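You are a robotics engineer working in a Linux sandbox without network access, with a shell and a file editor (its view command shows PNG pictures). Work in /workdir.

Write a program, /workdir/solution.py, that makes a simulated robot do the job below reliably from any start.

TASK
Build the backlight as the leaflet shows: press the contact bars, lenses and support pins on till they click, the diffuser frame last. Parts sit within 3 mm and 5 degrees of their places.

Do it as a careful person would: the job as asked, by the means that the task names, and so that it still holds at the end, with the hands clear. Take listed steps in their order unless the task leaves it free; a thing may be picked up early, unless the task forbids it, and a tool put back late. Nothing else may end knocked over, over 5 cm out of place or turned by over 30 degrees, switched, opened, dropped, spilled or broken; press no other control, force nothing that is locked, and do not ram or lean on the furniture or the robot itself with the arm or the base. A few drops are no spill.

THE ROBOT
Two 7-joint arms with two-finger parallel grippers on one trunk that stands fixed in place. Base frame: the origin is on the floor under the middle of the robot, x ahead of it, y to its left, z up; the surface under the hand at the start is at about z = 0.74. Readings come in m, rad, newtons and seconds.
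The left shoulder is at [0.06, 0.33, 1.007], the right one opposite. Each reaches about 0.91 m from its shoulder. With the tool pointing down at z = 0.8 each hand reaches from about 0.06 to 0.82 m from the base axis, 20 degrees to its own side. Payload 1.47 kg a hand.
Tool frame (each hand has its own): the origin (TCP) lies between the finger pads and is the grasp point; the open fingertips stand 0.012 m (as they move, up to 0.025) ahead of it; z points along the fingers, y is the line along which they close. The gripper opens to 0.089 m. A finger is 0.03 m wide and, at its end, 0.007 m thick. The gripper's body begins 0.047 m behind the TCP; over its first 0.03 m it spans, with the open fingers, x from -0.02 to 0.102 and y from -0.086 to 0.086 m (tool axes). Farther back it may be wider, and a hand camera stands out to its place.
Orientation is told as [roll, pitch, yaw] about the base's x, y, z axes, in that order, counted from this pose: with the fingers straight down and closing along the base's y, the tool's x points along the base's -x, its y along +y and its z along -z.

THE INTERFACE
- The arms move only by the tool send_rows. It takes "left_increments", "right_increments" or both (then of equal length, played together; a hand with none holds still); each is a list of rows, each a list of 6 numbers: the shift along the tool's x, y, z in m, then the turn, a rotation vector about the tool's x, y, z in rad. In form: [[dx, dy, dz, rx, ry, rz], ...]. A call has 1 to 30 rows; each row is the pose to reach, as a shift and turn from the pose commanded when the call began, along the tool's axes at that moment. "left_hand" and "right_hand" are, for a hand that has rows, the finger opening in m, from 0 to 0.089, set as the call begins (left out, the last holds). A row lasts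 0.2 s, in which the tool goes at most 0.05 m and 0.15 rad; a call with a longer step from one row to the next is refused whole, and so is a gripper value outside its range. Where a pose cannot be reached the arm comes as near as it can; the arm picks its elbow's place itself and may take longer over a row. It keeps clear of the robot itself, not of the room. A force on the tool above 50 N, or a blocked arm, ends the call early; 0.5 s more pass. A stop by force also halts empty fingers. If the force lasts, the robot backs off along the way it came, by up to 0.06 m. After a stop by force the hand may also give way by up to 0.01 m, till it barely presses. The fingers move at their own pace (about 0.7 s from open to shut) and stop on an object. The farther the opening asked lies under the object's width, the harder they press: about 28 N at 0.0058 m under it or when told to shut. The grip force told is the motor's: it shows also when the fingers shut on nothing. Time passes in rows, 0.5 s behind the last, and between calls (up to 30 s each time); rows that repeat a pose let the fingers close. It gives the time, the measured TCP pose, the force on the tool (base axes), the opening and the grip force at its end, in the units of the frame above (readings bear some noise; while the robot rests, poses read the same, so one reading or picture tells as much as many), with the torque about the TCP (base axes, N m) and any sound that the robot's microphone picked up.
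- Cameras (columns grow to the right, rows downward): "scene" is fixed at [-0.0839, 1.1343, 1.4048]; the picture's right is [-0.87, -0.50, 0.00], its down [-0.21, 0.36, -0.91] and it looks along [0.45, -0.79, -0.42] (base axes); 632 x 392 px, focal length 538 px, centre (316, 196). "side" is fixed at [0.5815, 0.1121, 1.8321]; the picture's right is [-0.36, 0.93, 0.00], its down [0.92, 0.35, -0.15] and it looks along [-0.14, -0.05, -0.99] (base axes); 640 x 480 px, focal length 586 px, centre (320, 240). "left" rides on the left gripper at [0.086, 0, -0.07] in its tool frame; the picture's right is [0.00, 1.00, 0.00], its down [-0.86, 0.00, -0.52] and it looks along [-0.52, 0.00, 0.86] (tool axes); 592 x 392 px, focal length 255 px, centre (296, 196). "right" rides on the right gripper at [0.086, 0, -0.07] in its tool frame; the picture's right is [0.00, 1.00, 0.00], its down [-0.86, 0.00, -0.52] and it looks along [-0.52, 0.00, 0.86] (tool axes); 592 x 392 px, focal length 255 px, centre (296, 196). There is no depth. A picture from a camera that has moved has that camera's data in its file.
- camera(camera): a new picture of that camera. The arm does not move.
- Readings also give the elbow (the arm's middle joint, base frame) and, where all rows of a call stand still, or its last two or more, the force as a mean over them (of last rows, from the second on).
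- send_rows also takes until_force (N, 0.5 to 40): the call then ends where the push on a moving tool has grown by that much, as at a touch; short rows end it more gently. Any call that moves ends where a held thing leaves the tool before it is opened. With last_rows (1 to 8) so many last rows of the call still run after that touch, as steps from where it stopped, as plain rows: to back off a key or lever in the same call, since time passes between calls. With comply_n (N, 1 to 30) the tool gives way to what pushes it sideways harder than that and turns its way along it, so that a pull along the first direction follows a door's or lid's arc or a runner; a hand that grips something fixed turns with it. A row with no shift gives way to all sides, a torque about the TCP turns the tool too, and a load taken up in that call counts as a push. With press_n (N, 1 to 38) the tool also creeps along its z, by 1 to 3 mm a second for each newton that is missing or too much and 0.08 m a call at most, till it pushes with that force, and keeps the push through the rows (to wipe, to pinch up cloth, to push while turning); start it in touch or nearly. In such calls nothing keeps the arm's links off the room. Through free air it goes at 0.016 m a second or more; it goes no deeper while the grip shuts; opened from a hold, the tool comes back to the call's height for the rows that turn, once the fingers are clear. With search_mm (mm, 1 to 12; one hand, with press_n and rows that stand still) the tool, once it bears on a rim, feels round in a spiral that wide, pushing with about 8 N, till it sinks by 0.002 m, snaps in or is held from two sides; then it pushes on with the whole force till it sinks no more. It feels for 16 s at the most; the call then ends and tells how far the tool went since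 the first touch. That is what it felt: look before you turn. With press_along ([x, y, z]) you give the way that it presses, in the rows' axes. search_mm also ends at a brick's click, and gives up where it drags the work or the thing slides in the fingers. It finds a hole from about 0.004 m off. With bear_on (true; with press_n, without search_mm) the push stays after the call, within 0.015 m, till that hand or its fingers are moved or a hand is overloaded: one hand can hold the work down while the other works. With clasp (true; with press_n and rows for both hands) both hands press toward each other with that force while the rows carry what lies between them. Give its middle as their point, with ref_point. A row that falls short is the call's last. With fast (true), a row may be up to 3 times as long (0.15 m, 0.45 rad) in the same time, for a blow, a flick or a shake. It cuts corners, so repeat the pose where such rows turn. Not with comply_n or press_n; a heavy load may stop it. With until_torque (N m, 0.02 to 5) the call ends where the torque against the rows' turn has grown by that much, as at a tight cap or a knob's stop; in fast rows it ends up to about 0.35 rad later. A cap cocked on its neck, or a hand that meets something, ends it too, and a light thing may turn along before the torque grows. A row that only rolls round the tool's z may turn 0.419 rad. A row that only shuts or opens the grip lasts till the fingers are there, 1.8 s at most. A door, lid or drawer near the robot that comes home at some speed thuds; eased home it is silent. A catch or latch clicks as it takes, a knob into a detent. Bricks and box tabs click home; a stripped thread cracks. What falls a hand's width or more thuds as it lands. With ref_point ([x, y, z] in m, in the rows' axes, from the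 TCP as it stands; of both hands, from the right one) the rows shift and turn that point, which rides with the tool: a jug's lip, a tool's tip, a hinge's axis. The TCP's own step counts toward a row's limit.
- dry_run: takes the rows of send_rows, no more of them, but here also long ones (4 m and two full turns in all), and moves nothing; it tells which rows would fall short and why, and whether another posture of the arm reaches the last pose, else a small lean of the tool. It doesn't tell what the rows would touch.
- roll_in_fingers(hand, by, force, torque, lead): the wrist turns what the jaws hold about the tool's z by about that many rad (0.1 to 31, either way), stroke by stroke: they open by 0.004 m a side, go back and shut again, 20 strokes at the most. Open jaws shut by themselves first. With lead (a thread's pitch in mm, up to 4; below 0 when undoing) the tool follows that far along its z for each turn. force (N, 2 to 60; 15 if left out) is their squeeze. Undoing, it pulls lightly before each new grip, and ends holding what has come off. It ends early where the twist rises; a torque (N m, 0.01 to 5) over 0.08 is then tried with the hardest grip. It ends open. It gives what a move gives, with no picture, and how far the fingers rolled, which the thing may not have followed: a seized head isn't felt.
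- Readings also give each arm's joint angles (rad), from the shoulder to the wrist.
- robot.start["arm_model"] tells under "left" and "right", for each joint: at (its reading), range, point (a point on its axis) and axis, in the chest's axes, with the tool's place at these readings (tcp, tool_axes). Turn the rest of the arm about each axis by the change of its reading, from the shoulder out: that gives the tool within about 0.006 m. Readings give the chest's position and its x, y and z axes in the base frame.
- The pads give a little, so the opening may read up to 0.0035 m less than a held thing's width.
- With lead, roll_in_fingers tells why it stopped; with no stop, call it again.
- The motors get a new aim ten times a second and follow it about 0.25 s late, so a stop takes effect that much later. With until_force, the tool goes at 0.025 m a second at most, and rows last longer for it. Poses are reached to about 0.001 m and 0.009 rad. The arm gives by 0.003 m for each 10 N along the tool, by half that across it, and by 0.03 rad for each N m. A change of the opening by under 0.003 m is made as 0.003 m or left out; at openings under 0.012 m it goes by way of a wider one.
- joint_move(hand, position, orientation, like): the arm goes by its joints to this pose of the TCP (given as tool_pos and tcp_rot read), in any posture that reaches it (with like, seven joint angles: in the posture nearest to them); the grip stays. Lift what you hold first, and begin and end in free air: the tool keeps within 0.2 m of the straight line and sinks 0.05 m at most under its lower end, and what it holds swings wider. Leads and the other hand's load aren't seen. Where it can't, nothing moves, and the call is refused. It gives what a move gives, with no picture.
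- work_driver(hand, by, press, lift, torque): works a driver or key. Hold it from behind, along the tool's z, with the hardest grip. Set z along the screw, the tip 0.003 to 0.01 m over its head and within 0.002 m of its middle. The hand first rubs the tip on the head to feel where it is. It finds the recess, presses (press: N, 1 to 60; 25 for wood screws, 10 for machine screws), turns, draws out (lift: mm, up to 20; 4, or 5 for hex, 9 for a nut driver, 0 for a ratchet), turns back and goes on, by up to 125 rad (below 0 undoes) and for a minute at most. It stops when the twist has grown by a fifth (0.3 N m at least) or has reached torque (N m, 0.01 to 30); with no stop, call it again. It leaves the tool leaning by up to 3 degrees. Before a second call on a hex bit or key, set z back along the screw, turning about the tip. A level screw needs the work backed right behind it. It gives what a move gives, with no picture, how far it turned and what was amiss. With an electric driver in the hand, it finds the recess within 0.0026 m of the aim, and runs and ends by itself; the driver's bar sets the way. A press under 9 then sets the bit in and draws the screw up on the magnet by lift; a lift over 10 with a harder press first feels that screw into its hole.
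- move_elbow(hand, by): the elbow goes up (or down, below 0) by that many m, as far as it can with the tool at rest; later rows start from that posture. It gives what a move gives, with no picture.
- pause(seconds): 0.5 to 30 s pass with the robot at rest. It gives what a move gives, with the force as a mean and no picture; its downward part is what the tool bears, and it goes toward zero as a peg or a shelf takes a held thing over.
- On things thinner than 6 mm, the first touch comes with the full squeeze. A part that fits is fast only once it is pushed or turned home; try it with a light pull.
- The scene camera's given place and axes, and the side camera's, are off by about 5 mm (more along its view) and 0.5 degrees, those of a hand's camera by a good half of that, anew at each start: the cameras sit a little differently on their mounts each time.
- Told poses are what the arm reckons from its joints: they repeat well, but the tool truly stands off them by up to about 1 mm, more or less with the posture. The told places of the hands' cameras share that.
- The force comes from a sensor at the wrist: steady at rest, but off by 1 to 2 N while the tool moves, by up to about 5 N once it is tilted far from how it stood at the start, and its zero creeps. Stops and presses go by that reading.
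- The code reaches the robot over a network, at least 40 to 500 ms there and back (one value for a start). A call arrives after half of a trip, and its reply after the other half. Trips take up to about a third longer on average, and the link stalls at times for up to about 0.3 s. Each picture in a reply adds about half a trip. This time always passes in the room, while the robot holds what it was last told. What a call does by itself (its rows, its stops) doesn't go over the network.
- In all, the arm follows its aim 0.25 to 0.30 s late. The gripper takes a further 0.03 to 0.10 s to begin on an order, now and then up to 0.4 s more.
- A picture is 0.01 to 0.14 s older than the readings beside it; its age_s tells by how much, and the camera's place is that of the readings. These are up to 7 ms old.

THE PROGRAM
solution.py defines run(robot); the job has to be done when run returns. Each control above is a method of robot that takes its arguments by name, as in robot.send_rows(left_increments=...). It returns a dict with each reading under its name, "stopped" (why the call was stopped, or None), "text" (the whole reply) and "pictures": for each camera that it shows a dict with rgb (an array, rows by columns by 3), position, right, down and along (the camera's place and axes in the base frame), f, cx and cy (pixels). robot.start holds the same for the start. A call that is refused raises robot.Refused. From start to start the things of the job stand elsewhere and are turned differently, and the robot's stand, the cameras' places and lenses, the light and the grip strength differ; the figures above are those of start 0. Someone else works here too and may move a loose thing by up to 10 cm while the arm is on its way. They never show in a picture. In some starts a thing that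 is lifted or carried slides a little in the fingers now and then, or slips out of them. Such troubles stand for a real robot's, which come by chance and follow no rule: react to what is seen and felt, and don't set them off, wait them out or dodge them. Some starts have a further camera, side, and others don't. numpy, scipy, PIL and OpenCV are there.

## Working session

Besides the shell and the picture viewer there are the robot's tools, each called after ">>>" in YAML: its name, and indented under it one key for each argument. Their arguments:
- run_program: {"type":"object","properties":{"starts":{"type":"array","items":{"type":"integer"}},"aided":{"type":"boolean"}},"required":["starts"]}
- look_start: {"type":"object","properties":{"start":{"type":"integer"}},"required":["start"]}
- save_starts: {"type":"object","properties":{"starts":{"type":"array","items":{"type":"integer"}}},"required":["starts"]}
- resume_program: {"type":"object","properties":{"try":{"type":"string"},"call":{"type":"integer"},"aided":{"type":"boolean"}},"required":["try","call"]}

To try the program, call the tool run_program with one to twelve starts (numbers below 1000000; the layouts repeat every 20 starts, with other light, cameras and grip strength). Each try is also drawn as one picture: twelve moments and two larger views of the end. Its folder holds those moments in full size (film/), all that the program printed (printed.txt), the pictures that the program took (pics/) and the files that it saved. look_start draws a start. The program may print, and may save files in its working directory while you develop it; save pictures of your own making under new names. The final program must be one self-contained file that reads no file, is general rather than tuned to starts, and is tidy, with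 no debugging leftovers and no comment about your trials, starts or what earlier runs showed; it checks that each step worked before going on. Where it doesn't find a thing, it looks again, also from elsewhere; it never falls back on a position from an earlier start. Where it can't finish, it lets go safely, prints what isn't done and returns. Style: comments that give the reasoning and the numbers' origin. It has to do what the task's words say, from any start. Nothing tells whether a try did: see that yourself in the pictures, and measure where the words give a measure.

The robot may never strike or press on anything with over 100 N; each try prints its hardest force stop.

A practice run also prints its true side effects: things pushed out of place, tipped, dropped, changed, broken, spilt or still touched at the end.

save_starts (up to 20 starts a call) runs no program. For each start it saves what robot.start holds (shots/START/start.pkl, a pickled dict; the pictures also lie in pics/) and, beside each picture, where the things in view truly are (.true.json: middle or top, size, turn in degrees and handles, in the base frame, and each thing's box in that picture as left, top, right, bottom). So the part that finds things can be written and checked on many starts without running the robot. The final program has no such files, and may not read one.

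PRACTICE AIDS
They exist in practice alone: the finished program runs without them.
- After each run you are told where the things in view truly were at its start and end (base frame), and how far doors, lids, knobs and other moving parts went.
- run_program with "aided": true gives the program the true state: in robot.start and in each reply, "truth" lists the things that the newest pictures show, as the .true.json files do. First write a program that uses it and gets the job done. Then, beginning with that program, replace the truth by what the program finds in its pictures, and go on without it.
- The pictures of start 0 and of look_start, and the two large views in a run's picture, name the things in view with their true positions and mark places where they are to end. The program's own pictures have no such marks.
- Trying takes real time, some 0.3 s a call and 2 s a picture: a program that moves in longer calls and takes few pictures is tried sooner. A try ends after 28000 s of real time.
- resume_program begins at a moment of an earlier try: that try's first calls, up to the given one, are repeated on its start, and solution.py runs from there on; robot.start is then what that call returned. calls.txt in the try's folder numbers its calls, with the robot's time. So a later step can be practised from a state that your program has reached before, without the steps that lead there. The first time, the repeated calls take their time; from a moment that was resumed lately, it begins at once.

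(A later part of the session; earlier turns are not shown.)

```bash
cd /workdir; cat parts/50_arm.py; cat dev/t51.py; cat dev/tail.py
```

```text
# ---------------------------------------------------------------- the arms

FINGERS_DOWN = np.diag([-1.0, 1.0, -1.0])
WIDE_OPEN = 0.088
# The hand camera in the tool frame, as the robot's description gives it.
CAMERA = pose((0.086, 0, -0.07), turn([0, -0.543, 0]) @ turn([0, 0, np.pi / 2]))


class Setback(Exception):
    """A step didn't work; the job looks again and goes on from what it then finds."""


class Refusal(Setback):
    """The robot has refused a call; nothing has moved."""


def attitude(yaw, lean=0.0):
    """Tool axes: fingers down, turned by yaw, leaning about the line along which they close
    (a lean above 0 raises the camera's side)."""
    return turn(yaw * UP) @ turn([0, lean, 0]) @ FINGERS_DOWN


class Linkage:
    """The joints of one arm, from the model that the robot gives."""

    def __init__(self, model, chest):
        self.chest, self.told = chest, np.array(model["at"])
        self.points, self.axes = np.array(model["point"]), unit(model["axis"])
        self.tool = pose(model["tcp"], np.transpose(model["tool_axes"]))
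        self.low, self.high = np.transpose(model["range"])

    def place(self, angles):
        """The tool's pose and each joint's point and axis, in the base frame."""
        frame, points, axes = self.chest, [], []
        for point, axis, change in zip(self.points, self.axes, angles - self.told):
            points.append(carry(frame, point))
            axes.append(frame[:3, :3] @ axis)
            spin = turn(change * axis)
            frame = frame @ pose(point - spin @ point, spin)
        return frame @ self.tool, np.array(points), np.array(axes)

    def solve(self, angles, goal, free=np.ones(7)):
        """The angles at which the tool is at the goal, by the least motion of the free joints;
        None if it doesn't get there."""
        for _ in range(30):
            tool, points, axes = self.place(angles)
            miss = twist_between(tool, goal)
            if np.linalg.norm(miss) < 0.001:
                return angles
            slopes = np.hstack([np.cross(axes, tool[:3, 3] - points), axes]).T * free
            step = slopes.T @ np.linalg.solve(slopes @ slopes.T + 2e-5 * np.eye(6), miss)
            angles = angles + step * min(1, 0.4 / np.abs(step).max())
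        return None

    def allows(self, angles, obstacles=None):
        """Whether the joints are 0.1 rad off their stops, and the links (65 mm in radius) off
        the obstacles."""
        if angles is None or np.any(angles < self.low + 0.1) or np.any(angles > self.high - 0.1):
            return False
        return obstacles is None or obstacles.gaps(self.place(angles)[1][2:]).min() > 0.065

    def trace(self, angles, rows, obstacles):
        """The angles after the rows, which the robot follows by the least motion too. None if
        that isn't allowed, or if the joints whirl, as they do where two axes line up."""
        for row in rows:
            before, angles = angles, self.solve(angles, row)
            if not self.allows(angles, obstacles) or np.abs(angles - before).max() > 0.45:
                return None
        return angles


class Arm:
    """One arm with its gripper and camera. `readings` is shared and always the newest."""

    def __init__(self, robot, readings, name):
        self.robot, self.readings, self.name = robot, readings, name
        self.side = 1 if name == "left" else -1
        chest = pose(readings["chest position"], np.transpose(readings["chest axes"]))
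        self.linkage = Linkage(readings["arm_model"][name], chest)
        self.shoulder = carry(chest, self.linkage.points[0])
        self.rest = pose((0.33, self.side * 0.44, 0.98), attitude(self.side * np.pi / 2))
        self.aim = self.tool  # rows count from the commanded pose, which no reading tells
        picture = readings["pictures"][name]
        axes = turn(rotation_vector(np.column_stack([picture["right"], picture["down"], picture["along"]])))
        self.mount = inverse(self.tool) @ pose(picture["position"], axes)  # the camera in the tool frame
        self.held = None  # the thing in the fingers, in the tool frame
        self.width = 0  # the opening with which they first held it
        self.origin = None  # the tool's pose at which it would lie where it came from
        self.clicks = 0  # catches heard to take during its calls, less those that popped out again

    @property
    def tool(self):
        axes = Rotation.from_euler("xyz", self.readings[self.name + "_tcp_rot"]).as_matrix()
        return pose(self.readings[self.name + "_tool_pos"], axes @ FINGERS_DOWN)

    @property
    def angles(self):
        return np.array(self.readings[self.name + "_joint angles"])

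    @property
    def opening(self):
        return self.readings[self.name + "_grip_width"]

    @property
    def force(self):
        return np.array(self.readings[self.name + "_force"])

    @property
    def slipped(self):
        """Whether the fingers have closed on the place of what they held."""
        return self.opening < max(self.width - 3 * MM, self.width / 2)

    @property
    def load(self):
        """The held thing in the base frame."""
        return Thing(self.held.shape, self.tool @ self.held.frame)

    def call(self, control, **arguments):
        """Uses one of the robot's controls and notes what it replies."""
        try:
            reply = getattr(self.robot, control)(**arguments)
        except self.robot.Refused as refusal:
            raise Refusal(f"{control} was refused: {refusal}") from None
        self.readings.update(reply)
        heard = " ".join(re.findall(r"heard:.*", reply["text"]))
        self.clicks += heard.count("snap") + heard.count("click") - heard.count("pop")
        return reply

    def look(self):
        picture = self.call("camera", camera=self.name)["pictures"][self.name]
        return View(picture, self.tool, self.mount, self.opening)

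    # What the arm can reach

    def wrist(self, frame):
        """The wrist, 0.247 m behind the TCP in the arm's model, as seen from the shoulder."""
        return frame[:3, 3] - 0.247 * frame[:3, 2] - self.shoulder

    def stretch(self, frame):
        """Distance from the shoulder to the sixth joint, which is offset from the tool's axis by
        0.076 m. It is 0.649 m with the arm straight, and about 0.16 m with it folded."""
        wrist = self.wrist(frame)
        along = wrist @ frame[:3, 2]
        return np.hypot(along, np.linalg.norm(wrist - along * frame[:3, 2]) - 0.076)

    def wind(self, frame):
        """About how far the last joint is from its lower stop, 0 to 2 pi."""
        level = turn(swing(frame[:3, 2], -UP)) @ frame[:3, :3]
        return self.side * (heading(-level[:, 0]) - heading(self.wrist(frame))) % (2 * np.pi)

    def strain(self, frame):
        """Cost of a pose that is near the arm's limits; infinite beyond them."""
        stretch, wind = self.stretch(frame), self.wind(frame)
        # An arm that points more than about 65 degrees to the other side meets the trunk.
        across = -self.side * heading(self.wrist(frame))
        if not (0.18 < stretch < 0.641 and 0.3 < wind < 2 * np.pi - 0.3 and across < 1.1):
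            return np.inf
        return (max(0, stretch - 0.615) * 120 + max(0, 0.24 - stretch) * 40 + max(0, abs(wind - np.pi) - 2.3) * 4
                + max(0, across - 0.9) * 15)

    def postures(self, goal, obstacles=None):
        """Angles for a pose whose fingers point roughly down: first with the elbow straight up
        (the third joint at 0), then with it a little to either side."""
        for roll in (0, -0.5, 0.5, -1, 1):
            guess = [-self.side * heading(self.wrist(goal)) - roll, -0.2, roll, 1.9, 0, 1.3, self.wind(goal) - np.pi]
            angles = self.linkage.solve(np.array(guess), goal, free=np.arange(7) != 2)
            if self.linkage.allows(angles, obstacles):
                yield angles

    def pulled_in(self, frame, stretch=0.63):
        """The pose, drawn toward the shoulder if it is too far out."""
        inward = -unit(self.wrist(frame) * [1, 1, 0])
        for _ in range(3):
            frame = shifted(frame, max(0, self.stretch(frame) - stretch) * inward)
        return frame

    def raised(self, frame, height):
        """The pose, lifted to that height if it is lower. The arm's reach is less up there."""
        return self.pulled_in(shifted(frame, max(0, height - frame[2, 3]) * UP), max(0.635, self.stretch(frame)))

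    def between(self, start, end, step=0.04):
        """Rows from one pose to another. The yaw goes the way round that keeps the last joint
        off its stops, which may be the longer way."""
        def stance(frame):
            yaw = heading(self.wrist(frame)) + self.side * self.wind(frame)
            return np.r_[frame[:3, 3], yaw, rotation_vector(attitude(yaw).T @ frame[:3, :3])]

        a, b = stance(start), stance(end)
        if np.linalg.norm(twist_between(start, end)[3:]) < 0.3:
            b[3] = a[3] + (b[3] - a[3] + np.pi) % (2 * np.pi) - np.pi
        # A row may turn 0.15 rad.
        count = int(max(np.linalg.norm((b - a)[:3]) / step, np.linalg.norm((b - a)[3:]) / 0.13)) + 1
        return [pose(s[:3], attitude(s[3]) @ turn(s[4:])) for s in np.linspace(a, b, count + 1)[1:]]

    def route(self, start, end, obstacles, opening, held, places=()):
        """Rows that carry a part up, across by way of these places, and down. It stays as low as
        leaves 12 mm of room (the frame, which may sag, 20 mm), so that it can't fall far. The arm
        lags by a row and a half, so corners are repeated. None if there is no such way."""
        hand, room = hand_boxes(opening), 0.02 if held.shape is FRAME else 0.012
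        for rise in (0, 0.005, 0.01, 0.015, 0.02, 0.03, 0.05, 0.08, 0.12):
            height = max(start[2, 3], end[2, 3]) + rise
            corners = [start, self.raised(start, height)]
            for place in places:
                aside = (place - carry(end, held.middle)) * [1, 1, 0]
                corners.append(self.pulled_in(self.raised(shifted(end, aside), height), 0.635))
            corners += [self.raised(end, height), end]
            across = [frame for a, b in zip(corners[1:], corners[2:-1]) for frame in [a] + self.between(a, b, 0.02)]
            if all(obstacles.room(frame, hand, room) >= room
                   and obstacles.room(frame @ held.frame, held.shape.boxes, room) >= room for frame in across):
                return [row for a, b in zip(corners, corners[1:]) if np.abs(twist_between(a, b)).max() > 2 * MM
                        for row in self.between(a, b) + [b]] or [end]
        return None

    def flight(self, goal, posture, obstacles, ground):
        """A way for the empty hand to a pose and posture: rows up, a move by the joints (its
        end and the angles there), rows down. Such a move may sink by 5 cm, and the board's
        walls are 4 cm high, so it is made 11 cm or more over the ground. None if there is none."""
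        for height in (0.11, 0.16, 0.22):
            first, last = (self.raised(frame, ground + height) for frame in (self.aim, goal))
            up = self.between(self.aim, first) if distance(self.aim, first) > MM else []
            start = self.linkage.trace(self.angles, up, None) if up else self.angles
            end = self.linkage.trace(posture, self.between(goal, last), obstacles)
            if start is not None and end is not None and all(
                    obstacles.room(tool, hand_boxes(WIDE_OPEN), 0.02) >= 0.02
                    and obstacles.gaps(points[2:]).min() > 0.05
                    for tool, points, _ in map(self.linkage.place, np.linspace(start, end, 16)[1:])):
                return up, (last, end), self.between(last, goal, step=0.03) + [goal]
        return None

    def rows(self, poses):
        return [twist_between(np.eye(4), inverse(self.aim) @ frame).tolist() for frame in poses]

    def reaches(self, poses):
        """Whether the robot's dry run, which also knows its body and other arm, reaches the poses."""
        picked = np.unique(np.linspace(0, len(poses) - 1, 30).round().astype(int))
        reply = self.call("dry_run", **{self.name + "_increments": self.rows([poses[k] for k in picked])})
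        return "fall short" not in reply["text"]

    # Moving

    def send(self, poses, opening=None, **options):
        """One call of send_rows."""
        options[self.name + "_increments"] = self.rows(poses)
        if opening is not None:
            options[self.name + "_hand"] = float(np.clip(opening, 0, WIDE_OPEN))
        reply = self.call("send_rows", **options)
        miss = twist_between(poses[-1], self.tool)
        arrived = np.linalg.norm(miss[:3]) < 4 * MM and np.linalg.norm(miss[3:]) < 0.035
        self.aim = poses[-1] if arrived and not reply["stopped"] else self.tool
        return reply

    def follow(self, poses, opening=None):
        """Moves through free air."""
        # 20 rows turn less than half a turn, beyond which a rotation vector is ambiguous.
        for part in np.array_split(np.array(poses), -(-len(poses) // 20)):
            # The arm lags, so the last pose is given twice.
            reply = self.send([*part, part[-1]], opening)
            if reply["stopped"]:
                raise Setback(f"the {self.name} arm was {reply['stopped']}")
            if distance(self.tool, part[-1]) > 0.01 or angle_between(self.tool[:3, 0], part[-1][:3, 0]) > 0.1:
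                raise Setback(f"the {self.name} arm fell short")

    def move(self, goal, opening=None, step=0.03):
        self.follow(self.between(self.aim, goal, step), opening)

    def rise(self, height):
        self.move(self.pulled_in(shifted(self.aim, height * UP), 0.644), step=0.02)

    def grip(self, opening):
        """The fingers need 0.7 s for their whole way, and may begin 0.4 s late."""
        return self.send([self.aim] * 4, opening)

    def align(self, goal, point=(0, 0, 0), tolerance=0.45 * MM):
        """Brings a point of the tool frame to where it is at the goal pose. The arm ends up to
        1 mm and half a degree off its aim, but its readings tell by how much."""
        self.move(goal)
        for _ in range(4):
            miss = twist_between(self.tool @ pose(point), goal @ pose(point))
            if np.linalg.norm(miss[:2]) < tolerance and np.linalg.norm(miss[3:]) < 0.006:
                return
            miss[3:] *= np.abs(miss[3:]) > 0.004
            # The arm moves in steps of about 1 mm, so a full correction would overshoot.
            self.send([twisted(self.aim @ pose(point), 0.65 * miss) @ inverse(pose(point))])

    def lower(self, way, beyond, force=3.0, down=-UP):
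        """Goes down till something is felt, and tells whether it was. The touch is expected
        after `way`, and felt for that far `beyond`. The force reading may jump as the arm sets
        off, so an early stop counts only if it comes again at a slow pace."""
        expected = self.aim[:3, 3] + way * down
        while self.sink((expected - self.aim[:3, 3]) @ down, beyond, force, down):
            if (expected - self.aim[:3, 3]) @ down < 5 * MM or self.sink(0, 3 * MM, force, down):
                return True
        return False

    def sink(self, way, beyond, force, down):
        """From 4 mm before the end of `way` on it goes at 5 mm a second, since a stop takes
        0.25 s and the arm is stiff (3 N a mm)."""
        start, quick = self.aim, max(way - 4 * MM, 0)
        drops = np.linspace(0, quick, int(quick / (4 * MM)) + 2)[1:] if quick else []
        drops = np.r_[drops, np.linspace(quick, way + beyond, int(max(way + beyond - quick, 0) / MM) + 2)[1:]]
        for part in np.array_split(drops, -(-len(drops) // 30)):
            if self.send([shifted(start, drop * down) for drop in part], until_force=force)["stopped"]:
                # The commanded pose now lies on the rows' line, as far along as the tool got.
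                self.aim = shifted(start, (self.tool - start)[:3, 3] @ down * down)
                return True
        return False

    def press(self, force, search=None):
        """Presses straight down, feeling round for the seat if asked to, and leaves no push behind
        that would drag the board at the next move. The force reading is off by up to 4 N, so
        the hand would wander if it gave way to less than that while it lets up."""
        along = (-UP @ self.aim[:3, :3]).tolist()
        options = {"search_mm": search} if search else {"comply_n": 2}
        if not self.send([self.aim] * 10, press_n=force, press_along=along, **options)["stopped"]:
            self.aim = self.tool
            self.send([self.aim] * 6, press_n=1, press_along=along, comply_n=6)
        self.aim = self.tool

    def swing_to(self, goal, posture):
        """Goes through free air by the joints. Rows would let the elbow drift outward."""
        angles = Rotation.from_matrix(goal[:3, :3] @ FINGERS_DOWN).as_euler("xyz")
        try:
            reply = self.call("joint_move", hand=self.name, position=goal[:3, 3].tolist(),
                              orientation=angles.tolist(), like=posture.tolist())
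        except Refusal:
            return False
        self.aim = goal if distance(goal, self.tool) < 4 * MM and not reply["stopped"] else self.tool
        if reply["stopped"]:
            raise Setback(f"the {self.name} arm was stopped: {reply['stopped']}")
        return True
exec(open('/workdir/dev/lab.py').read())
for r in sorted(glob.glob('/workdir/runs/02[1-9]*')+glob.glob('/workdir/runs/03*')):
    try: rec=[x for x in loadrec(r) if not isinstance(x[2],str)]
    except Exception: continue
    for k,(n,a,rep) in enumerate(rec):
        m=re.search(r'\((left|right) hand\): the held thing left',rep['text'])
        if m: print(r[-12:],k,n[:5],[x[2].get(m[1]+'_grip_width') for x in rec[k-1:k+3]],end=' | ')
print()
from collections import defaultdict
D=defaultdict(list)
for f in glob.glob('/workdir/runs/02[4-9]*/log.txt')+glob.glob('/workdir/runs/03*/log.txt'):
    sh=None
    for l in open(f):
        m=re.search(r'refit True (\w+)',l)
        if m: sh=m[1]
        m=re.search(r'held s(-?[\d.]+)',l)
        if m: D[sh].append((float(m[1]),f[14:26],l.split(']')[0]))
for k,v in D.items(): v.sort(); print(k,len(v),'median',v[len(v)//2][0],[(a,b[-7:],c.split()[1]) for a,b,c in v[:9]])


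# ================= dev tail
import pickle as _pk, time as _time, traceback as _tb, json as _json
_run = run
_T = {'truth': None, 'pic': 0, 'call': 0, 't': 0}
def _r(a, k=1): return np.round(np.asarray(a) * 1000, k).tolist()
def _desc(T): return f"{T.shape.name.split()[-1]} {_r(T.middle)} t{np.degrees(T.tilt):.0f} h{np.degrees(heading(T.axis if T.shape.round and 0.1<T.tilt<3 else T.frame[:3,0])):.1f}"
def _true(T):
    if not _T['truth']: return ''
    key = {STRIP: 'strip', BAR: 'bar', LENS: 'lens', PIN: 'pin', FRAME: 'frame', PAN: 'pan'}[T.shape]
    ts = [t for t in _T['truth'] if t['name'].endswith(('lens', 'pin') if T.shape.round else key)]
    if not ts: return ' TRUE none'
    c = carry(T.frame, {STRIP: 2, BAR: 5.5, LENS: 4.5, PIN: 8.75, FRAME: 11, PAN: 14}[T.shape] * MM * UP)
    t = min(ts, key=lambda t: np.linalg.norm(t['centre'] - c))
    return f" TRUE {t['name'].split()[-1]} err{_r(c - t['centre'])} t{t['tilt']} y{t['yaw']}"
import builtins as _b
_L = []; _SAID = []
def _log(*a): _L.append(f"[{_T['call']} p{_T['pic']} {_T['t']:.0f}s] " + ' '.join(map(str, a)))
def print(*a):
    _log(*a)
    if a[0] != 'shows': _b.print(_L[-1][:110] if 'Traceback' not in _L[-1] else _L[-1][-500:])
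class _Rec:
    def __init__(s, robot):
        s.r, s.start, s.Refused, s.log = robot, robot.start, robot.Refused, []
        s.keep('start', {}, robot.start)
    def keep(s, name, args, rep):
        d = {k: v for k, v in rep.items() if k != 'pictures' and (k != 'truth' or name in ('camera', 'start'))}
        d['text'] = '\n'.join(t for t in d['text'].split('\n') if not t.startswith(('left_', 'right_', 'chest', 'truth')))
        d['pictures'] = {c: dict(p, rgb=_T['pic']) for c, p in rep.get('pictures', {}).items() if name == 'camera'}
        s.log.append((name, args, d))
    def __getattr__(s, name):
        def call(**args):
            try: rep = getattr(s.r, name)(**args)
            except s.Refused as e:
                s.log.append((name, args, str(e))); _log('REFUSED', name, e); raise
            s.keep(name, args, rep); _T['call'] += 1; _T['t'] = rep.get('t', _T['t'])
            if name == 'camera': _T['pic'] += 1; _T['truth'] = rep.get('truth')
            x = ' | '.join(t for t in rep['text'].split('\n') if t and not t.startswith(('t:', 'stops so far', 'left_', 'right_', 'chest', 'left joints', 'right joints', 'truth', 'head pan')))
            if name != 'camera' and x and 'every row is in reach' not in x:
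                h = 'left' if 'left_increments' in args or args.get('hand') == 'left' else 'right'
                if 'until_force' in args and rep['stopped'] and '|' not in x: x = 'touch'
                _log('   ', name, {k: v for k, v in args.items() if k in ('press_n', 'search_mm')} or '', x[:130 if name == 'dry_run' else 230], _r(rep.get(h + '_tool_pos', 0)), rep.get(h + '_force'))
            return rep
        return call
def _wrap(cls, name, after=None, before=None):
    f = getattr(cls, name)
    def g(*a, **k):
        if before: before(*a, **k)
        t0 = _time.process_time(); r = f(*a, **k); _T[name] = _T.get(name, 0) + _time.process_time() - t0
        if after: after(r, *a, **k)
        return r
    setattr(cls, name, g)
def _tw(F, k=1): return np.round(np.r_[F[:3, 3] * 1000, np.degrees(Rotation.from_matrix(F[:3, :3]).as_rotvec())], k).tolist()
def _yl(F): return f"{_r(F[:3,3],0)} yaw{np.degrees(heading(F[:3,1]))-90:.0f} lean{np.degrees(np.arcsin(F[2,0])):.0f}"
_wrap(Job, 'calibrate', lambda r, j, arm, *a: _log('calib', arm.name, _tw(inverse(CAMERA) @ arm.mount, 2), 'pan', _tw(j.scene.pan.frame), _true(j.scene.pan)))
_wrap(Job, 'get_ready', lambda r, j: _log('leaflet', _tw(inverse(j.scene.pan.frame) @ j.scene.leaflet.frame), j.scene.leaflet.shape is LEAFLET))
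_wrap(Scene, 'confirm', lambda r, s, t, v: _log('confirm', _desc(t), '->', r and f'{_desc(r)} s{r.score:.2f}', _true(r or t)))
_wrap(Scene, 'refit', lambda r, s, p, v: _log('  refit', r, _desc(p), _true(p)))
_wrap(Scene, 'fit_held', lambda r, s, p, v: _log('  held', f's{r:.2f}', _tw(inverse(v.tool) @ p.frame), _true(p), 'pan', _tw(s.pan.frame)))
_wrap(Scene, 'take_in')
_wrap(Scene, 'shows_seated', lambda r, *a: _log('  shows', r))
_wrap(Job, 'look_over', lambda r, j, *a: _log('look_over', r, ' '.join(f"{t.shape.name.split()[-1]}{_r(t.middle[:2],0)}".replace('.0','').replace(' ','') for t in j.scene.loose if t not in _SAID and not _SAID.append(t))))
_wrap(Job, 'choose', lambda p, j, part, seat: _log('  plan', p and f"{p.arm.name} {p.purpose} {np.round(p.style[1:], 1).tolist()} open{p.opening*1000:.0f} grip {_yl(p.grip)} release {_yl(p.release)}"))
_wrap(Job, 'pick', lambda r, j, p: _log('  picked', _tw(p.arm.held.frame), 'w', p.arm.opening))
_wrap(Arm, 'lower', None, lambda a, *x, **k: a.held and _log('  lower from', _tw(a.load.frame)[:3]))
_wrap(Job, 'check_seat', lambda r, j, seat: _log('SEATED', _desc(j.scene.placed(seat)), _true(j.scene.placed(seat))))
def run(robot):
    rec = _Rec(robot)
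    try: _run(rec)
    except Exception: print(_tb.format_exc())
    finally:
        _log('cpu', {k: round(v) for k, v in _T.items() if isinstance(v, float)}, round(_time.process_time()))
        if type(robot).__name__ != 'Replay': open('rec.pkl', 'wb').write(__import__('zlib').compress(_pk.dumps(rec.log))); open('log.txt', 'w').write('\n'.join(_L) + '\n')
```

```bash
cd /workdir; grep -n "BENCH" -A14 parts/20_shapes.py | sed -n 1,60p; grep -n "is_loose" parts/*; sed -n 323,365p parts/40_scene.py; sed -n 460,490p parts/40_scene.py; grep -n "class Boxes" -A45 parts/10_geometry.py
```

```text
103:BENCH = Shape(
104-    "bench",
105-    boxes=[block(900, 900, -60, TABLE_TOP), box(BOARD_XS, BOARD_YS, (TABLE_TOP, 0)),
106-           box((107, 115), (-380, -200), (TABLE_TOP, 42)), box((107, 115), (240, 420), (TABLE_TOP, 42))]
107-    + [box((s * 70, s * 78), (t * 106, t * 128), (0, 8)) for s in SIDES for t in SIDES]
108-    + [box((s * 56, s * 78), (t * 120, t * 128), (0, 8)) for s in SIDES for t in SIDES]
109-    + [box(RAIL_XS, (s * RAIL_Y - 3, s * RAIL_Y + 3), (0, RAIL_TOP)) for s in SIDES])
110-
111-# The room's wall stands 0.26 m to the right of the board; hand and elbow stay 5 cm off it.
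112-ROOM = np.array([box((-900, 900), (-900, -590), (-100, 900))])
113-
114-# The leaflet's frame: origin in the middle of its lower edge, z out of the page, x up the page.
115-LEAFLET = Shape("leaflet", boxes=[box((0, 315), (-210, 210), (-200, 0))],
116-                edges=[rectangle(157, 210, 0, BRIGHT, x=157, pitch=8)])
117-LEAFLET_SLOPE, LEAFLET_LIP = np.radians(55.7), -3
parts/40_scene.py:209:    def is_loose(self, part):
parts/40_scene.py:340:        if (any(other.seen or other.score > part.score for other in rivals) or not self.is_loose(part)
parts/40_scene.py:468:        if part.score < FOUND or coloured is False or not self.is_loose(part):
parts/40_scene.py:483:                if part.score > FOUND and self.is_loose(part) and not self.is_known(part.middle):
    def candidates(self, shape):
        """The sighted things that may be a part of this shape, the most promising first. From
        afar a lens and a pin can be mistaken for each other."""
        things = [thing for thing in self.loose
                  if thing.shape is shape or (shape.round and thing.shape.round and not thing.seen)]
        return sorted(things, key=lambda thing: (thing.trouble, thing.shape is not shape, not thing.fresh,
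                                                 distance(thing.frame, self.pan.frame) - thing.score))

    def leads(self, shape):
        """The hunches that may be a part of this shape, the strongest first."""
        things = [thing for thing in self.hunches if thing.shape is shape or (shape.round and thing.shape.round)]
        return sorted(things, key=lambda thing: -thing.score)

    def sighted(self, part, coloured):
        """Notes a fit from a search picture as a part or as a hunch."""
        part.score -= 0.15 * (coloured is False)
        rivals = [other for other in self.loose if self.same_place(part, other)]
        if (any(other.seen or other.score > part.score for other in rivals) or not self.is_loose(part)
                or any(np.linalg.norm((place - part.middle)[:2]) < 0.008 for place in self.blanks)):
            return
        if part.score > FOUND and coloured and not self.in_pan(part.middle):
            self.remember(part)
        elif part.score > FOUND - 0.2:
            # What shows in several pictures is more likely to be there.
            alike = [part] + [other for other in self.hunches if self.same_place(part, other)]
            self.hunches = [other for other in self.hunches if other not in alike]
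            best, *others = sorted(alike, key=lambda thing: -thing.score)
            best.score += 0.1 * sum(other.score for other in others)
            self.hunches.append(best)

    def remember(self, part):
        """Adds a part, in place of any that was thought to lie there."""
        self.hunches = [other for other in self.hunches if not self.same_place(part, other)]
        for other in self.loose:
            if self.same_place(part, other):
                part.trouble = other.trouble
        self.loose = [other for other in self.loose if not self.same_place(part, other)] + [part]

    def forget(self, part):
        self.loose = [other for other in self.loose if other is not part]
        self.hunches = [other for other in self.hunches if other is not part]

    @staticmethod
                self.sighted(part, coloured)

    def confirm(self, thing, views):
        """What close views show at the place where a thing was sighted; None if nothing."""
        part, coloured = (self.identify(thing.middle, views), True) if thing.shape.round else (
            self.identify_long(thing, views, 0.012))
        if not part.shape.round and (self.astray or part.upper[2] < 0.9999) and part.score > FOUND - 0.25:
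            part = self.jiggled(part, views)
        if part.score < FOUND or coloured is False or not self.is_loose(part):
            self.blanks.append(thing.middle)
            return None
        part.seen, part.trouble = True, thing.trouble
        self.remember(part)
        return part

    def sift(self, views):
        """Weighs the hunches of small parts afresh that show in these close views: two of them
        together aren't easily fooled."""
        for hunch in self.leads(LENS)[:12] if len(views) > 1 else ():
            if all(np.linalg.norm(hunch.middle - view.eye) < 0.22
                   and view.sees(hunch.middle[None] + 4 * MM * UP, self.fixed())[0] for view in views):
                self.forget(hunch)
                part = self.identify(hunch.middle, views)
                if part.score > FOUND and self.is_loose(part) and not self.is_known(part.middle):
                    self.remember(part)
                elif part.score > FOUND - 0.1:
                    self.sighted(part, None)

    def is_known(self, place):
        """Whether a small part is known to lie there, or a close look has shown that none does."""
        known = [part.middle for part in self.loose if part.shape.round] + self.blanks
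84:class Boxes:
85-    """Oriented boxes: what hides things from a camera and what a hand must miss."""
86-
87-    def __init__(self, groups):
88-        """groups: pairs of a frame and its boxes, each box [low corner, high corner]."""
89-        groups = [(frame, boxes) for frame, boxes in groups if len(boxes)]
90-        self.axes = np.concatenate([np.tile(f[:3, :3], (len(b), 1, 1)) for f, b in groups])
91-        self.middles = np.concatenate([carry(f, b.mean(1)) for f, b in groups])
92-        self.halves = np.concatenate([(b[:, 1] - b[:, 0]) / 2 for _, b in groups])
93-
94-    def _local(self, points):
95-        return (points[None] - self.middles[:, None]) @ self.axes
96-
97-    def _gaps(self, points):
98-        beyond = np.abs(self._local(points)) - self.halves[:, None]
99-        return np.linalg.norm(np.maximum(beyond, 0), axis=2) + np.minimum(beyond.max(2), 0)
100-
101-    def gaps(self, points):
102-        """Distance from each point to the nearest box (below 0 inside one)."""
103-        return self._gaps(points).min(0)
104-
105-    def room(self, frame, boxes, enough):
106-        """Least gap to the given boxes of a frame, `enough` at most. The gap of two boxes is the
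107-        widest one along the 15 axes that can part them."""
108-        other = Boxes([(frame, boxes)])
109-        mine, theirs = np.nonzero(self._gaps(other.middles) < np.linalg.norm(other.halves, axis=1) + enough)
110-        if not len(mine):
111-            return enough
112-        a, b = self.axes[mine].transpose(0, 2, 1), other.axes[theirs].transpose(0, 2, 1)
113-        ways = np.concatenate([a, b, unit(np.cross(a[:, :, None], b[:, None]).reshape(-1, 9, 3))], 1)
114-        gaps = (np.abs(ways @ (self.middles[mine] - other.middles[theirs])[..., None])
115-                - np.abs(ways @ self.axes[mine]) @ self.halves[mine, :, None]
116-                - np.abs(ways @ other.axes[theirs]) @ other.halves[theirs, :, None])
117-        return min(enough, float(gaps.max(1).min()))
118-
119-    def _entries(self, starts, ends):
120-        """For each ray: the share of its length after which it enters a box; infinite if it doesn't."""
121-        start = self._local(starts)
122-        run = self._local(ends) - start
123-        run[np.abs(run) < 1e-9] = 1e-9
124-        low = (-self.halves[:, None] - start) / run
125-        high = (self.halves[:, None] - start) / run
126-        enter, leave = np.minimum(low, high).max(2), np.maximum(low, high).min(2)
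127-        return np.where((enter < leave) & (leave > 0), enter, np.inf).min(0)
128-
129-    def hide(self, eye, points):
```

```bash
cd /workdir; python dev/t51.py | cut -c1-900; for s in 209 204; do grep -n "confirm.*pin.* t9\|confirm.*pin.* t1[0-9][0-9]\|confirm.*pin.* t8" runs/031_start$s/log.txt | cut -c1-220; done; grep -n "Setback\|left the tool" runs/031_start204/log.txt | cut -c1-200
```

```text
024_start105 163 send_ [0.0178, 0.0, 0.0, 0.0] | 024_start105 453 send_ [0.0189, 0.0, 0.0, 0.0] | 024_start105 567 send_ [0.014, 0.0, 0.0, 0.0] | 024_start115 257 send_ [0.0177, 0.0, 0.0, 0.0] | 024_start117 206 send_ [0.018, 0.0, 0.0, 0.0] | 024_start126 75 send_ [0.0179, 0.0, 0.0, 0.0] | 024_start128 136 send_ [0.016, 0.0, 0.0, 0.0] | 024_start138 136 send_ [0.016, 0.0, 0.0, 0.0] | 027_start143 200 send_ [0.016, 0.0, 0.0, 0.0] | 027_start144 64 send_ [0.0179, 0.0, 0.0249, 0.0249] | 030_start208 269 send_ [0.0179, 0.0, 0.0, 0.0] | 030_start211 107 send_ [0.0161, 0.0, 0.0, 0.0] | 030_start213 163 send_ [0.0176, 0.0, 0.0, 0.0] | 031_start204 429 send_ [0.0136, 0.0, 0.0, 0.0] | 031_start204 432 joint [0.0, 0.0, 0.0, 0.0876] | 031_start212 251 send_ [0.018, 0.0, 0.0, 0.0] | 031_start214 272 send_ [0.0179, 0.0, 0.0, 0.0] | 031_start214 302 send_ [0.0179, 0.0, 0.0, 0.0] | 031_start214 491 sen
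strip 94 median 0.81 [(0.31, 'tart144', 'p25'), (0.36, 'tart153', 'p24'), (0.5, 'tart153', 'p23'), (0.65, 'tart144', 'p20'), (0.67, 'tart156', 'p20'), (0.69, 'tart144', 'p16'), (0.7, 'tart153', 'p18'), (0.71, 'tart212', 'p13'), (0.71, 'tart212', 'p18')]
bar 73 median 0.69 [(0.55, 'tart209', 'p27'), (0.57, 'tart205', 'p23'), (0.58, 'tart202', 'p27'), (0.58, 'tart211', 'p51'), (0.59, 'tart147', 'p51'), (0.59, 'tart143', 'p38'), (0.59, 'tart215', 'p30'), (0.6, 'tart147', 'p41'), (0.6, 'tart144', 'p36')]
frame 67 median 0.95 [(0.76, 'tart115', 'p97'), (0.78, 'tart115', 'p98'), (0.78, 'tart115', 'p99'), (0.8, 'tart115', 'p107'), (0.84, 'tart212', 'p91'), (0.85, 'tart217', 'p82'), (0.86, 'tart128', 'p82'), (0.86, 'tart117', 'p14'), (0.88, 'tart115', 'p16')]
lens 177 median 0.69 [(0.3, 'tart214', 'p58'), (0.38, 'tart211', 'p55'), (0.39, 'tart167', 'p92'), (0.4, 'tart115', 'p31'), (0.41, 'tart217', 'p66'), (0.42, 'tart117', 'p44'), (0.42, 'tart215', 'p38'), (0.43, 'tart209', 'p46'), (0.43, 'tart217', 'p51')]
pin 68 median 0.63 [(0.12, 'tart214', 'p92'), (0.16, 'tart214', 'p91'), (0.19, 'tart214', 'p93'), (0.28, 'tart117', 'p77'), (0.31, 'tart117', 'p78'), (0.38, 'tart105', 'p69'), (0.39, 'tart105', 'p68'), (0.4, 'tart217', 'p73'), (0.41, 'tart105', 'p67')]
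121:[385 p60 659s] confirm pin [471.5, 256.9, 756.9] t90 h178.0 -> None  TRUE lens err[-71.7, 205.0, -9.1] t0 y-60.0
122:[393 p62 677s] confirm pin [514.6, 199.8, 757.6] t128 h76.4 -> pin [514.4, 191.8, 757.9] t126 h-75.7 s0.53  TRUE lens err[-23.8, 136.5, -10.6] t0 y-60.0
126:[407 p66 704s] confirm pin [514.4, 191.8, 757.9] t126 h-75.7 -> None  TRUE lens err[-23.8, 136.5, -10.6] t0 y-60.0
131:[428 p71 748s] confirm pin [498.4, -112.9, 757.3] t90 h4.0 -> None  TRUE lens err[-36.3, -68.6, -8.7] t0 y-101.0
133:[436 p73 766s] confirm pin [623.9, -114.1, 757.1] t90 h93.1 -> None  TRUE lens err[18.7, -65.8, -8.9] t0 y-69.0
136:[452 p77 797s] confirm pin [647.6, 126.6, 757.4] t90 h179.3 -> pin [645.5, 118.4, 756.9] t90 h179.3 s0.63  TRUE lens err[37.2, 66.4, -9.1] t0 y-81.0
141:[473 p80 831s] confirm pin [646.8, 115.5, 756.9] t90 h179.3 -> lens [647.3, 120.9, 758.7] t92 h-179.7 s0.58  TRUE lens err[41.3, 68.9, -7.3] t0 y-80.0
143:[481 p82 846s] confirm pin [331.8, 43.9, 749.0] t118 h-89.2 -> None  TRUE lens err[-209.1, -11.8, -19.0] t0 y-60.0
145:[489 p84 860s] confirm pin [693.2, -43.6, 747.1] t90 h-1.9 -> None  TRUE lens err[90.4, 0.2, -18.9] t0 y-69.0
147:[497 p86 873s] confirm pin [684.9, 231.4, 758.3] t128 h87.3 -> None  TRUE lens err[79.1, 182.7, -10.3] t0 y-80.0
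148:[505 p88 886s] confirm pin [813.2, 328.8, 749.5] t114 h-45.3 -> None  TRUE lens err[209.9, 274.0, -18.3] t0 y-80.0
150:[513 p90 899s] confirm pin [662.8, 110.3, 758.9] t123 h-1.2 -> None  TRUE lens err[60.4, 58.2, -9.3] t0 y-80.0
152:[523 p92 918s] confirm pin [792.5, -169.6, 748.1] t127 h-45.7 -> None  TRUE lens err[187.8, -128.0, -20.5] t0 y-69.0
156:[539 p96 947s] confirm pin [394.9, -282.3, 757.7] t90 h172.1 -> pin [403.3, -282.3, 757.3] t90 h-153.6 s0.84  TRUE pin err[0.5, -0.2, 0.3] t90 y-63.0
114:[368 p57 610s] confirm pin [283.7, -280.9, 757.5] t90 h-177.1 -> pin [284.2, -280.4, 757.1] t90 h-176.5 s0.80  TRUE pin err[-0.1, 0.3, 0.1] t90 y94.0
121:[391 p60 646s] confirm pin [311.8, -45.1, 756.7] t90 h90.4 -> pin [311.5, -45.4, 757.5] t90 h90.7 s0.85  TRUE pin err[-0.5, -0.2, 0.5] t90 y0.0
137:[439 p66 738s] confirm pin [400.9, -165.7, 758.9] t118 h19.1 -> pin [400.9, -161.1, 757.4] t90 h90.1 s0.58  TRUE lens err[-38.1, -62.8, -8.6] t0 y-60.0
139:[449 p68 763s] confirm pin [398.5, -226.4, 757.3] t90 h-81.5 -> pin [398.3, -227.0, 757.8] t90 h-81.7 s0.85  TRUE pin err[-1.0, 0.8, 0.8] t90 y9.0
141:[457 p70 780s] confirm pin [398.3, -227.0, 757.8] t90 h-81.7 -> pin [398.7, -227.3, 757.6] t90 h-80.7 s0.82  TRUE pin err[-0.7, 0.5, 0.6] t90 y9.0
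133:[429 p64 722s]     send_rows  stopped in row 13 (left hand): the held thing left the tool; the commanded pose is now the measured one [440.8, -67.5, 820.2] [0.7, 0.7, -0.1]
134:[429 p64 722s] Setback: the left arm was stopped in row 13 (left hand): the held thing left the tool; the commanded pose is now the measured one.
135:[432 p64 726s]     joint_move  stopped (left hand): the held thing left the tool; the commanded pose is now the measured one [436.4, -60.6, 868.8] [0.0, 0.3, 0.7]
136:[432 p64 726s] Setback: the left arm was stopped: stopped (left hand): the held thing left the tool; the commanded pose is now the measured one.
140:[449 p68 763s] Setback: no grip fits the support pin where it lies.
160:[521 p79 895s] Setback: the diffuser frame is no longer where it was.
```

```bash
cd /workdir; grep -n "p8[89] \|p9[0-9] " runs/031_start214/log.txt | cut -c1-260 | head -60; sed -n 125,142p runs/031_start204/log.txt | cut -c1-240
```

```text
156:[511 p89 941s] confirm pin [382.1, -311.3, 754.7] t0 h0.0 -> pin [381.9, -311.3, 754.4] t0 h0.0 s0.67  TRUE pin err[-0.1, 0.7, -0.3] t0 y-33.0
157:[515 p89 954s]   plan right seat [0, 0] open23 grip [382.0, -311.0, 777.0] yaw-90 lean0 release [472.0, -168.0, 786.0] yaw-90 lean0
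158:[516 p90 954s]   refit True pin [381.8, -311.7, 754.5] t0 h0.0  TRUE pin err[-0.2, 0.3, -0.3] t0 y-33.0
159:[518 p90 958s]     send_rows  touch [381.5, -311.5, 775.0] [0.1, 0.3, -0.1]
160:[521 p90 963s]   picked [-0.4, -0.0, 26.5, 127.0, 127.6, 0.0] w 0.0136
161:[523 p91 966s]   held s0.16 [0.5, 0.1, 26.6, -127.0, -127.6, -0.0]  TRUE pin err[2.3, 5.5, -43.0] t29 y-25.0 pan [471.3, -144.1, 749.2, 0.0, 0.0, 0.3]
162:[524 p91 968s]   lower from [471.5, -168.1, 770.7]
163:[525 p91 971s]     send_rows  touch [471.6, -167.6, 786.4] [0.3, 0.1, -0.1]
164:[528 p91 993s]     send_rows {'press_n': 12, 'search_mm': 3} the right tool went since the first touch: [0.0125, -0.0055, -0.0066] [482.2, -174.4, 778.7] [2.5, 2.3, 2.9]
165:[531 p92 996s]   held s0.12 [0.5, -0.0, 29.6, 127.0, 127.6, -0.0]  TRUE lens err[-25.3, 17.8, 11.8] t0 y87.0 pan [471.3, -143.8, 749.3, 0.0, 0.0, 0.2]
166:[536 p92 1001s]   lower from [471.3, -166.9, 770.6]
167:[537 p92 1004s]     send_rows  touch [471.5, -166.6, 786.3] [0.0, 0.1, -0.4]
168:[540 p92 1026s]     send_rows {'press_n': 12, 'search_mm': 3} the right tool went since the first touch: [0.013, -0.0067, -0.0066] [482.5, -174.8, 778.6] [1.7, 1.1, 2.7]
169:[543 p93 1029s]   held s0.19 [0.3, 0.0, 26.5, -127.0, -127.6, -0.0]  TRUE lens err[-23.9, 17.4, 14.7] t0 y87.0 pan [471.4, -143.9, 749.3, 0.0, 0.0, 0.2]
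170:[545 p93 1031s]   lower from [471.5, -167.8, 771.1]
171:[546 p93 1034s]     send_rows  touch [471.5, -167.4, 786.0] [0.0, 0.1, -0.4]
172:[549 p93 1056s]     send_rows {'press_n': 12, 'search_mm': 3} the right tool went since the first touch: [0.0137, -0.0056, -0.0069] [483.1, -175.0, 778.6] [-1.2, -1.8, 5.4]
173:[551 p93 1060s] Setback: the support pin doesn't go home.
174:[553 p93 1063s]   lower from [382.2, -312.2, 770.0]
175:[554 p93 1068s]     send_rows  touch [382.5, -311.6, 774.5] [-0.2, 0.1, -0.4]
176:[564 p95 1080s] confirm pin [382.5, -312.0, 752.5] t0 h0.3 -> pin [382.1, -314.2, 754.2] t0 h0.0 s0.71  TRUE pin err[0.1, -0.2, -0.5] t0 y-23.0
177:[568 p95 1093s]   plan right seat [0, 0] open23 grip [382.0, -314.0, 776.0] yaw-90 lean0 release [471.0, -168.0, 786.0] yaw-90 lean0
178:[569 p96 1093s]   refit True pin [382.4, -314.3, 754.3] t0 h0.0  TRUE pin err[0.4, -0.3, -0.5] t0 y-23.0
179:[571 p96 1098s]     send_rows  touch [382.3, -314.1, 775.0] [0.0, 0.3, -0.4]
180:[574 p96 1102s]   picked [-0.3, 0.0, 26.9, 127.1, 127.5, 0.0] w 0.0141
181:[576 p97 1106s]   held s0.54 [0.3, 0.1, 26.9, 127.1, 127.5, 0.0]  TRUE pin err[-0.3, 0.9, -0.2] t0 y-23.0 pan [471.5, -143.5, 749.2, 0.0, 0.0, 0.2]
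182:[577 p97 1107s]   lower from [471.4, -167.3, 770.3]
183:[578 p97 1110s]     send_rows  touch [471.3, -167.4, 787.8] [-0.2, 0.1, -0.2]
184:[579 p97 1113s]     send_rows {'press_n': 21} heard: snap [471.4, -167.4, 786.1] [-1.5, -0.1, 19.6]
185:[583 p97 1120s] SEATED pin [471.6, -167.5, 763.7] t0 h0.2  TRUE pin err[-0.4, 0.5, -20.1] t0 y-23.0
186:[590 p99 1130s] confirm frame [482.8, 142.7, 760.5] t0 h0.0 -> frame [482.7, 143.1, 760.9] t0 h0.1 s0.64  TRUE frame err[-0.3, 0.1, -0.1] t0 y-90.0
[401 p61 667s]   picked [-15.6, 0.0, 19.3, -127.3, -0.0, -127.3] w 0.0136
[405 p61 673s]   lower from [311.2, 72.2, 766.0]
[406 p61 676s]     send_rows  touch [311.8, 63.6, 776.5] [-0.1, 0.1, 0.1]
[416 p63 691s] confirm pin [311.7, 74.8, 757.2] t30 h90.0 -> pin [311.5, 70.8, 754.9] t0 h0.0 s0.80  TRUE pin err[-0.5, -0.2, 0.1] t0 y-75.0
[422 p63 711s]   plan left seat [0, 0] open23 grip [311.0, 71.0, 777.0] yaw-270 lean0 release [472.0, -69.0, 787.0] yaw-270 lean0
[423 p64 711s]   refit True pin [311.6, 71.0, 754.9] t0 h0.0  TRUE pin err[-0.4, -0.0, 0.2] t0 y-75.0
[425 p64 715s]     send_rows  touch [311.9, 70.4, 774.7] [0.5, 0.5, 0.2]
[428 p64 719s]   picked [-0.2, 0.0, 26.5, 127.5, -127.0, 0.0] w 0.0136
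[429 p64 722s]     send_rows  stopped in row 13 (left hand): the held thing left the tool; the commanded pose is now the measured one [440.8, -67.5, 820.2] [0.7, 0.7, -0.1]
[429 p64 722s] Setback: the left arm was stopped in row 13 (left hand): the held thing left the tool; the commanded pose is now the measured one.
[432 p64 726s]     joint_move  stopped (left hand): the held thing left the tool; the commanded pose is now the measured one [436.4, -60.6, 868.8] [0.0, 0.3, 0.7]
[432 p64 726s] Setback: the left arm was stopped: stopped (left hand): the held thing left the tool; the commanded pose is now the measured one.
[439 p66 738s] confirm pin [400.9, -165.7, 758.9] t118 h19.1 -> pin [400.9, -161.1, 757.4] t90 h90.1 s0.58  TRUE lens err[-38.1, -62.8, -8.6] t0 y-60.0
[439 p66 738s]   plan None
[449 p68 763s] confirm pin [398.5, -226.4, 757.3] t90 h-81.5 -> pin [398.3, -227.0, 757.8] t90 h-81.7 s0.85  TRUE pin err[-1.0, 0.8, 0.8] t90 y9.0
[449 p68 763s] Setback: no grip fits the support pin where it lies.
[457 p70 780s] confirm pin [398.3, -227.0, 757.8] t90 h-81.7 -> pin [398.7, -227.3, 757.6] t90 h-80.7 s0.82  TRUE pin err[-0.7, 0.5, 0.6] t90 y9.0
[463 p70 803s]   plan left stand [-11, 0] open23 grip [400.0, -238.0, 777.0] yaw-261 lean0 release [341.0, -35.0, 777.0] yaw-240 lean60
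```

```bash
cd /workdir; for f in runs/02[4-9]*/log.txt runs/03*/log.txt; do awk -v F=$f '/refit True/{sh=$6} /  plan /{pl=$6} /touch/{t=$0} /picked/{if(sh=="pin"&&pl=="seat"){printf "%s %s %s | ", substr(F,6,12), $(NF), $7; p=1}} /held s/{if(p){print $5; p=0}} /left the tool/{if(p){print "LEFT"; p=0}}' $f; done | sort -k2 | head -70
```

```text
024_start115 0.0135 26.5, | s0.46
030_start202 0.0135 26.7, | s0.53
031_start209 0.0135 27.2, | s0.60
031_start206 0.0135 27.2, | s0.65
031_start218 0.0136 26.1, | s0.73
031_start214 0.0136 26.3, | LEFT
031_start210 0.0136 26.3, | s0.73
024_start105 0.0136 26.4, | s0.41
024_start117 0.0136 26.4, | s0.58
028_start161 0.0136 26.5, | 028_start161 0.0139 27.9, | s0.65
031_start204 0.0136 26.5, | LEFT
031_start214 0.0136 26.5, | s0.16
031_start214 0.0136 26.7, | s0.58
030_start211 0.0136 26.8, | s0.60
024_start105 0.0136 26.8, | s0.77
031_start204 0.0136 26.9, | s0.58
030_start208 0.0137 26.1, | s0.76
031_start215 0.0137 26.3, | s0.54
024_start119 0.0137 26.4, | s0.62
028_start174 0.0137 26.5, | 028_start174 0.014 28.1, | s0.56
030_start213 0.0137 26.6, | s0.74
030_start205 0.0137 26.7, | s0.58
028_start174 0.0137 26.9, | 028_start174 0.014 26.4, | s0.56
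030_start216 0.0139 26.1, | s0.76
024_start124 0.0139 26.3, | s0.57
024_start124 0.0139 26.3, | s0.59
031_start210 0.0139 26.3, | s0.69
024_start117 0.0139 26.4, | s0.58
030_start200 0.0139 26.5, | s0.74
030_start211 0.0139 26.6, | s0.62
030_start200 0.0139 26.8, | s0.69
024_start119 0.0139 26.8, | s0.79
030_start216 0.0139 26.8, | s0.79
024_start117 0.0139 27.0, | s0.66
030_start219 0.014 26.0, | s0.76
031_start209 0.014 26.1, | s0.77
031_start215 0.014 26.2, | s0.78
031_start217 0.014 26.3, | s0.40
024_start138 0.014 26.4, | s0.61
031_start207 0.014 26.4, | s0.67
031_start218 0.014 26.4, | s0.68
031_start204 0.014 26.5, | s0.68
031_start203 0.014 26.5, | s0.75
031_start212 0.014 26.6, | s0.61
030_start202 0.014 26.6, | s0.65
030_start219 0.014 26.7, | s0.58
030_start208 0.014 26.7, | s0.66
024_start138 0.014 26.8, | s0.64
031_start212 0.014 26.8, | s0.69
031_start217 0.014 26.9, | s0.57
031_start203 0.014 26.9, | s0.61
031_start206 0.014 26.9, | s0.63
024_start128 0.014 26.9, | s0.68
024_start128 0.014 27.0, | s0.72
024_start105 0.014 27.2, | LEFT
031_start207 0.014 27.2, | s0.70
024_start105 0.014 28.0, | s0.75
028_start167 0.0141 25.8, | 028_start167 0.0141 26.5, | s0.63
029_start163 0.0141 26.3, | 029_start163 0.0141 27.1, | 029_start163 0.0141 26.7, | s0.59
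031_start201 0.0141 26.5, | s0.65
031_start201 0.0141 26.7, | s0.63
030_start205 0.0141 26.8, | s0.74
031_start214 0.0141 26.9, | s0.54
030_start213 0.0141 26.9, | s0.69
024_start115 0.0141 26.9, | s0.70
```

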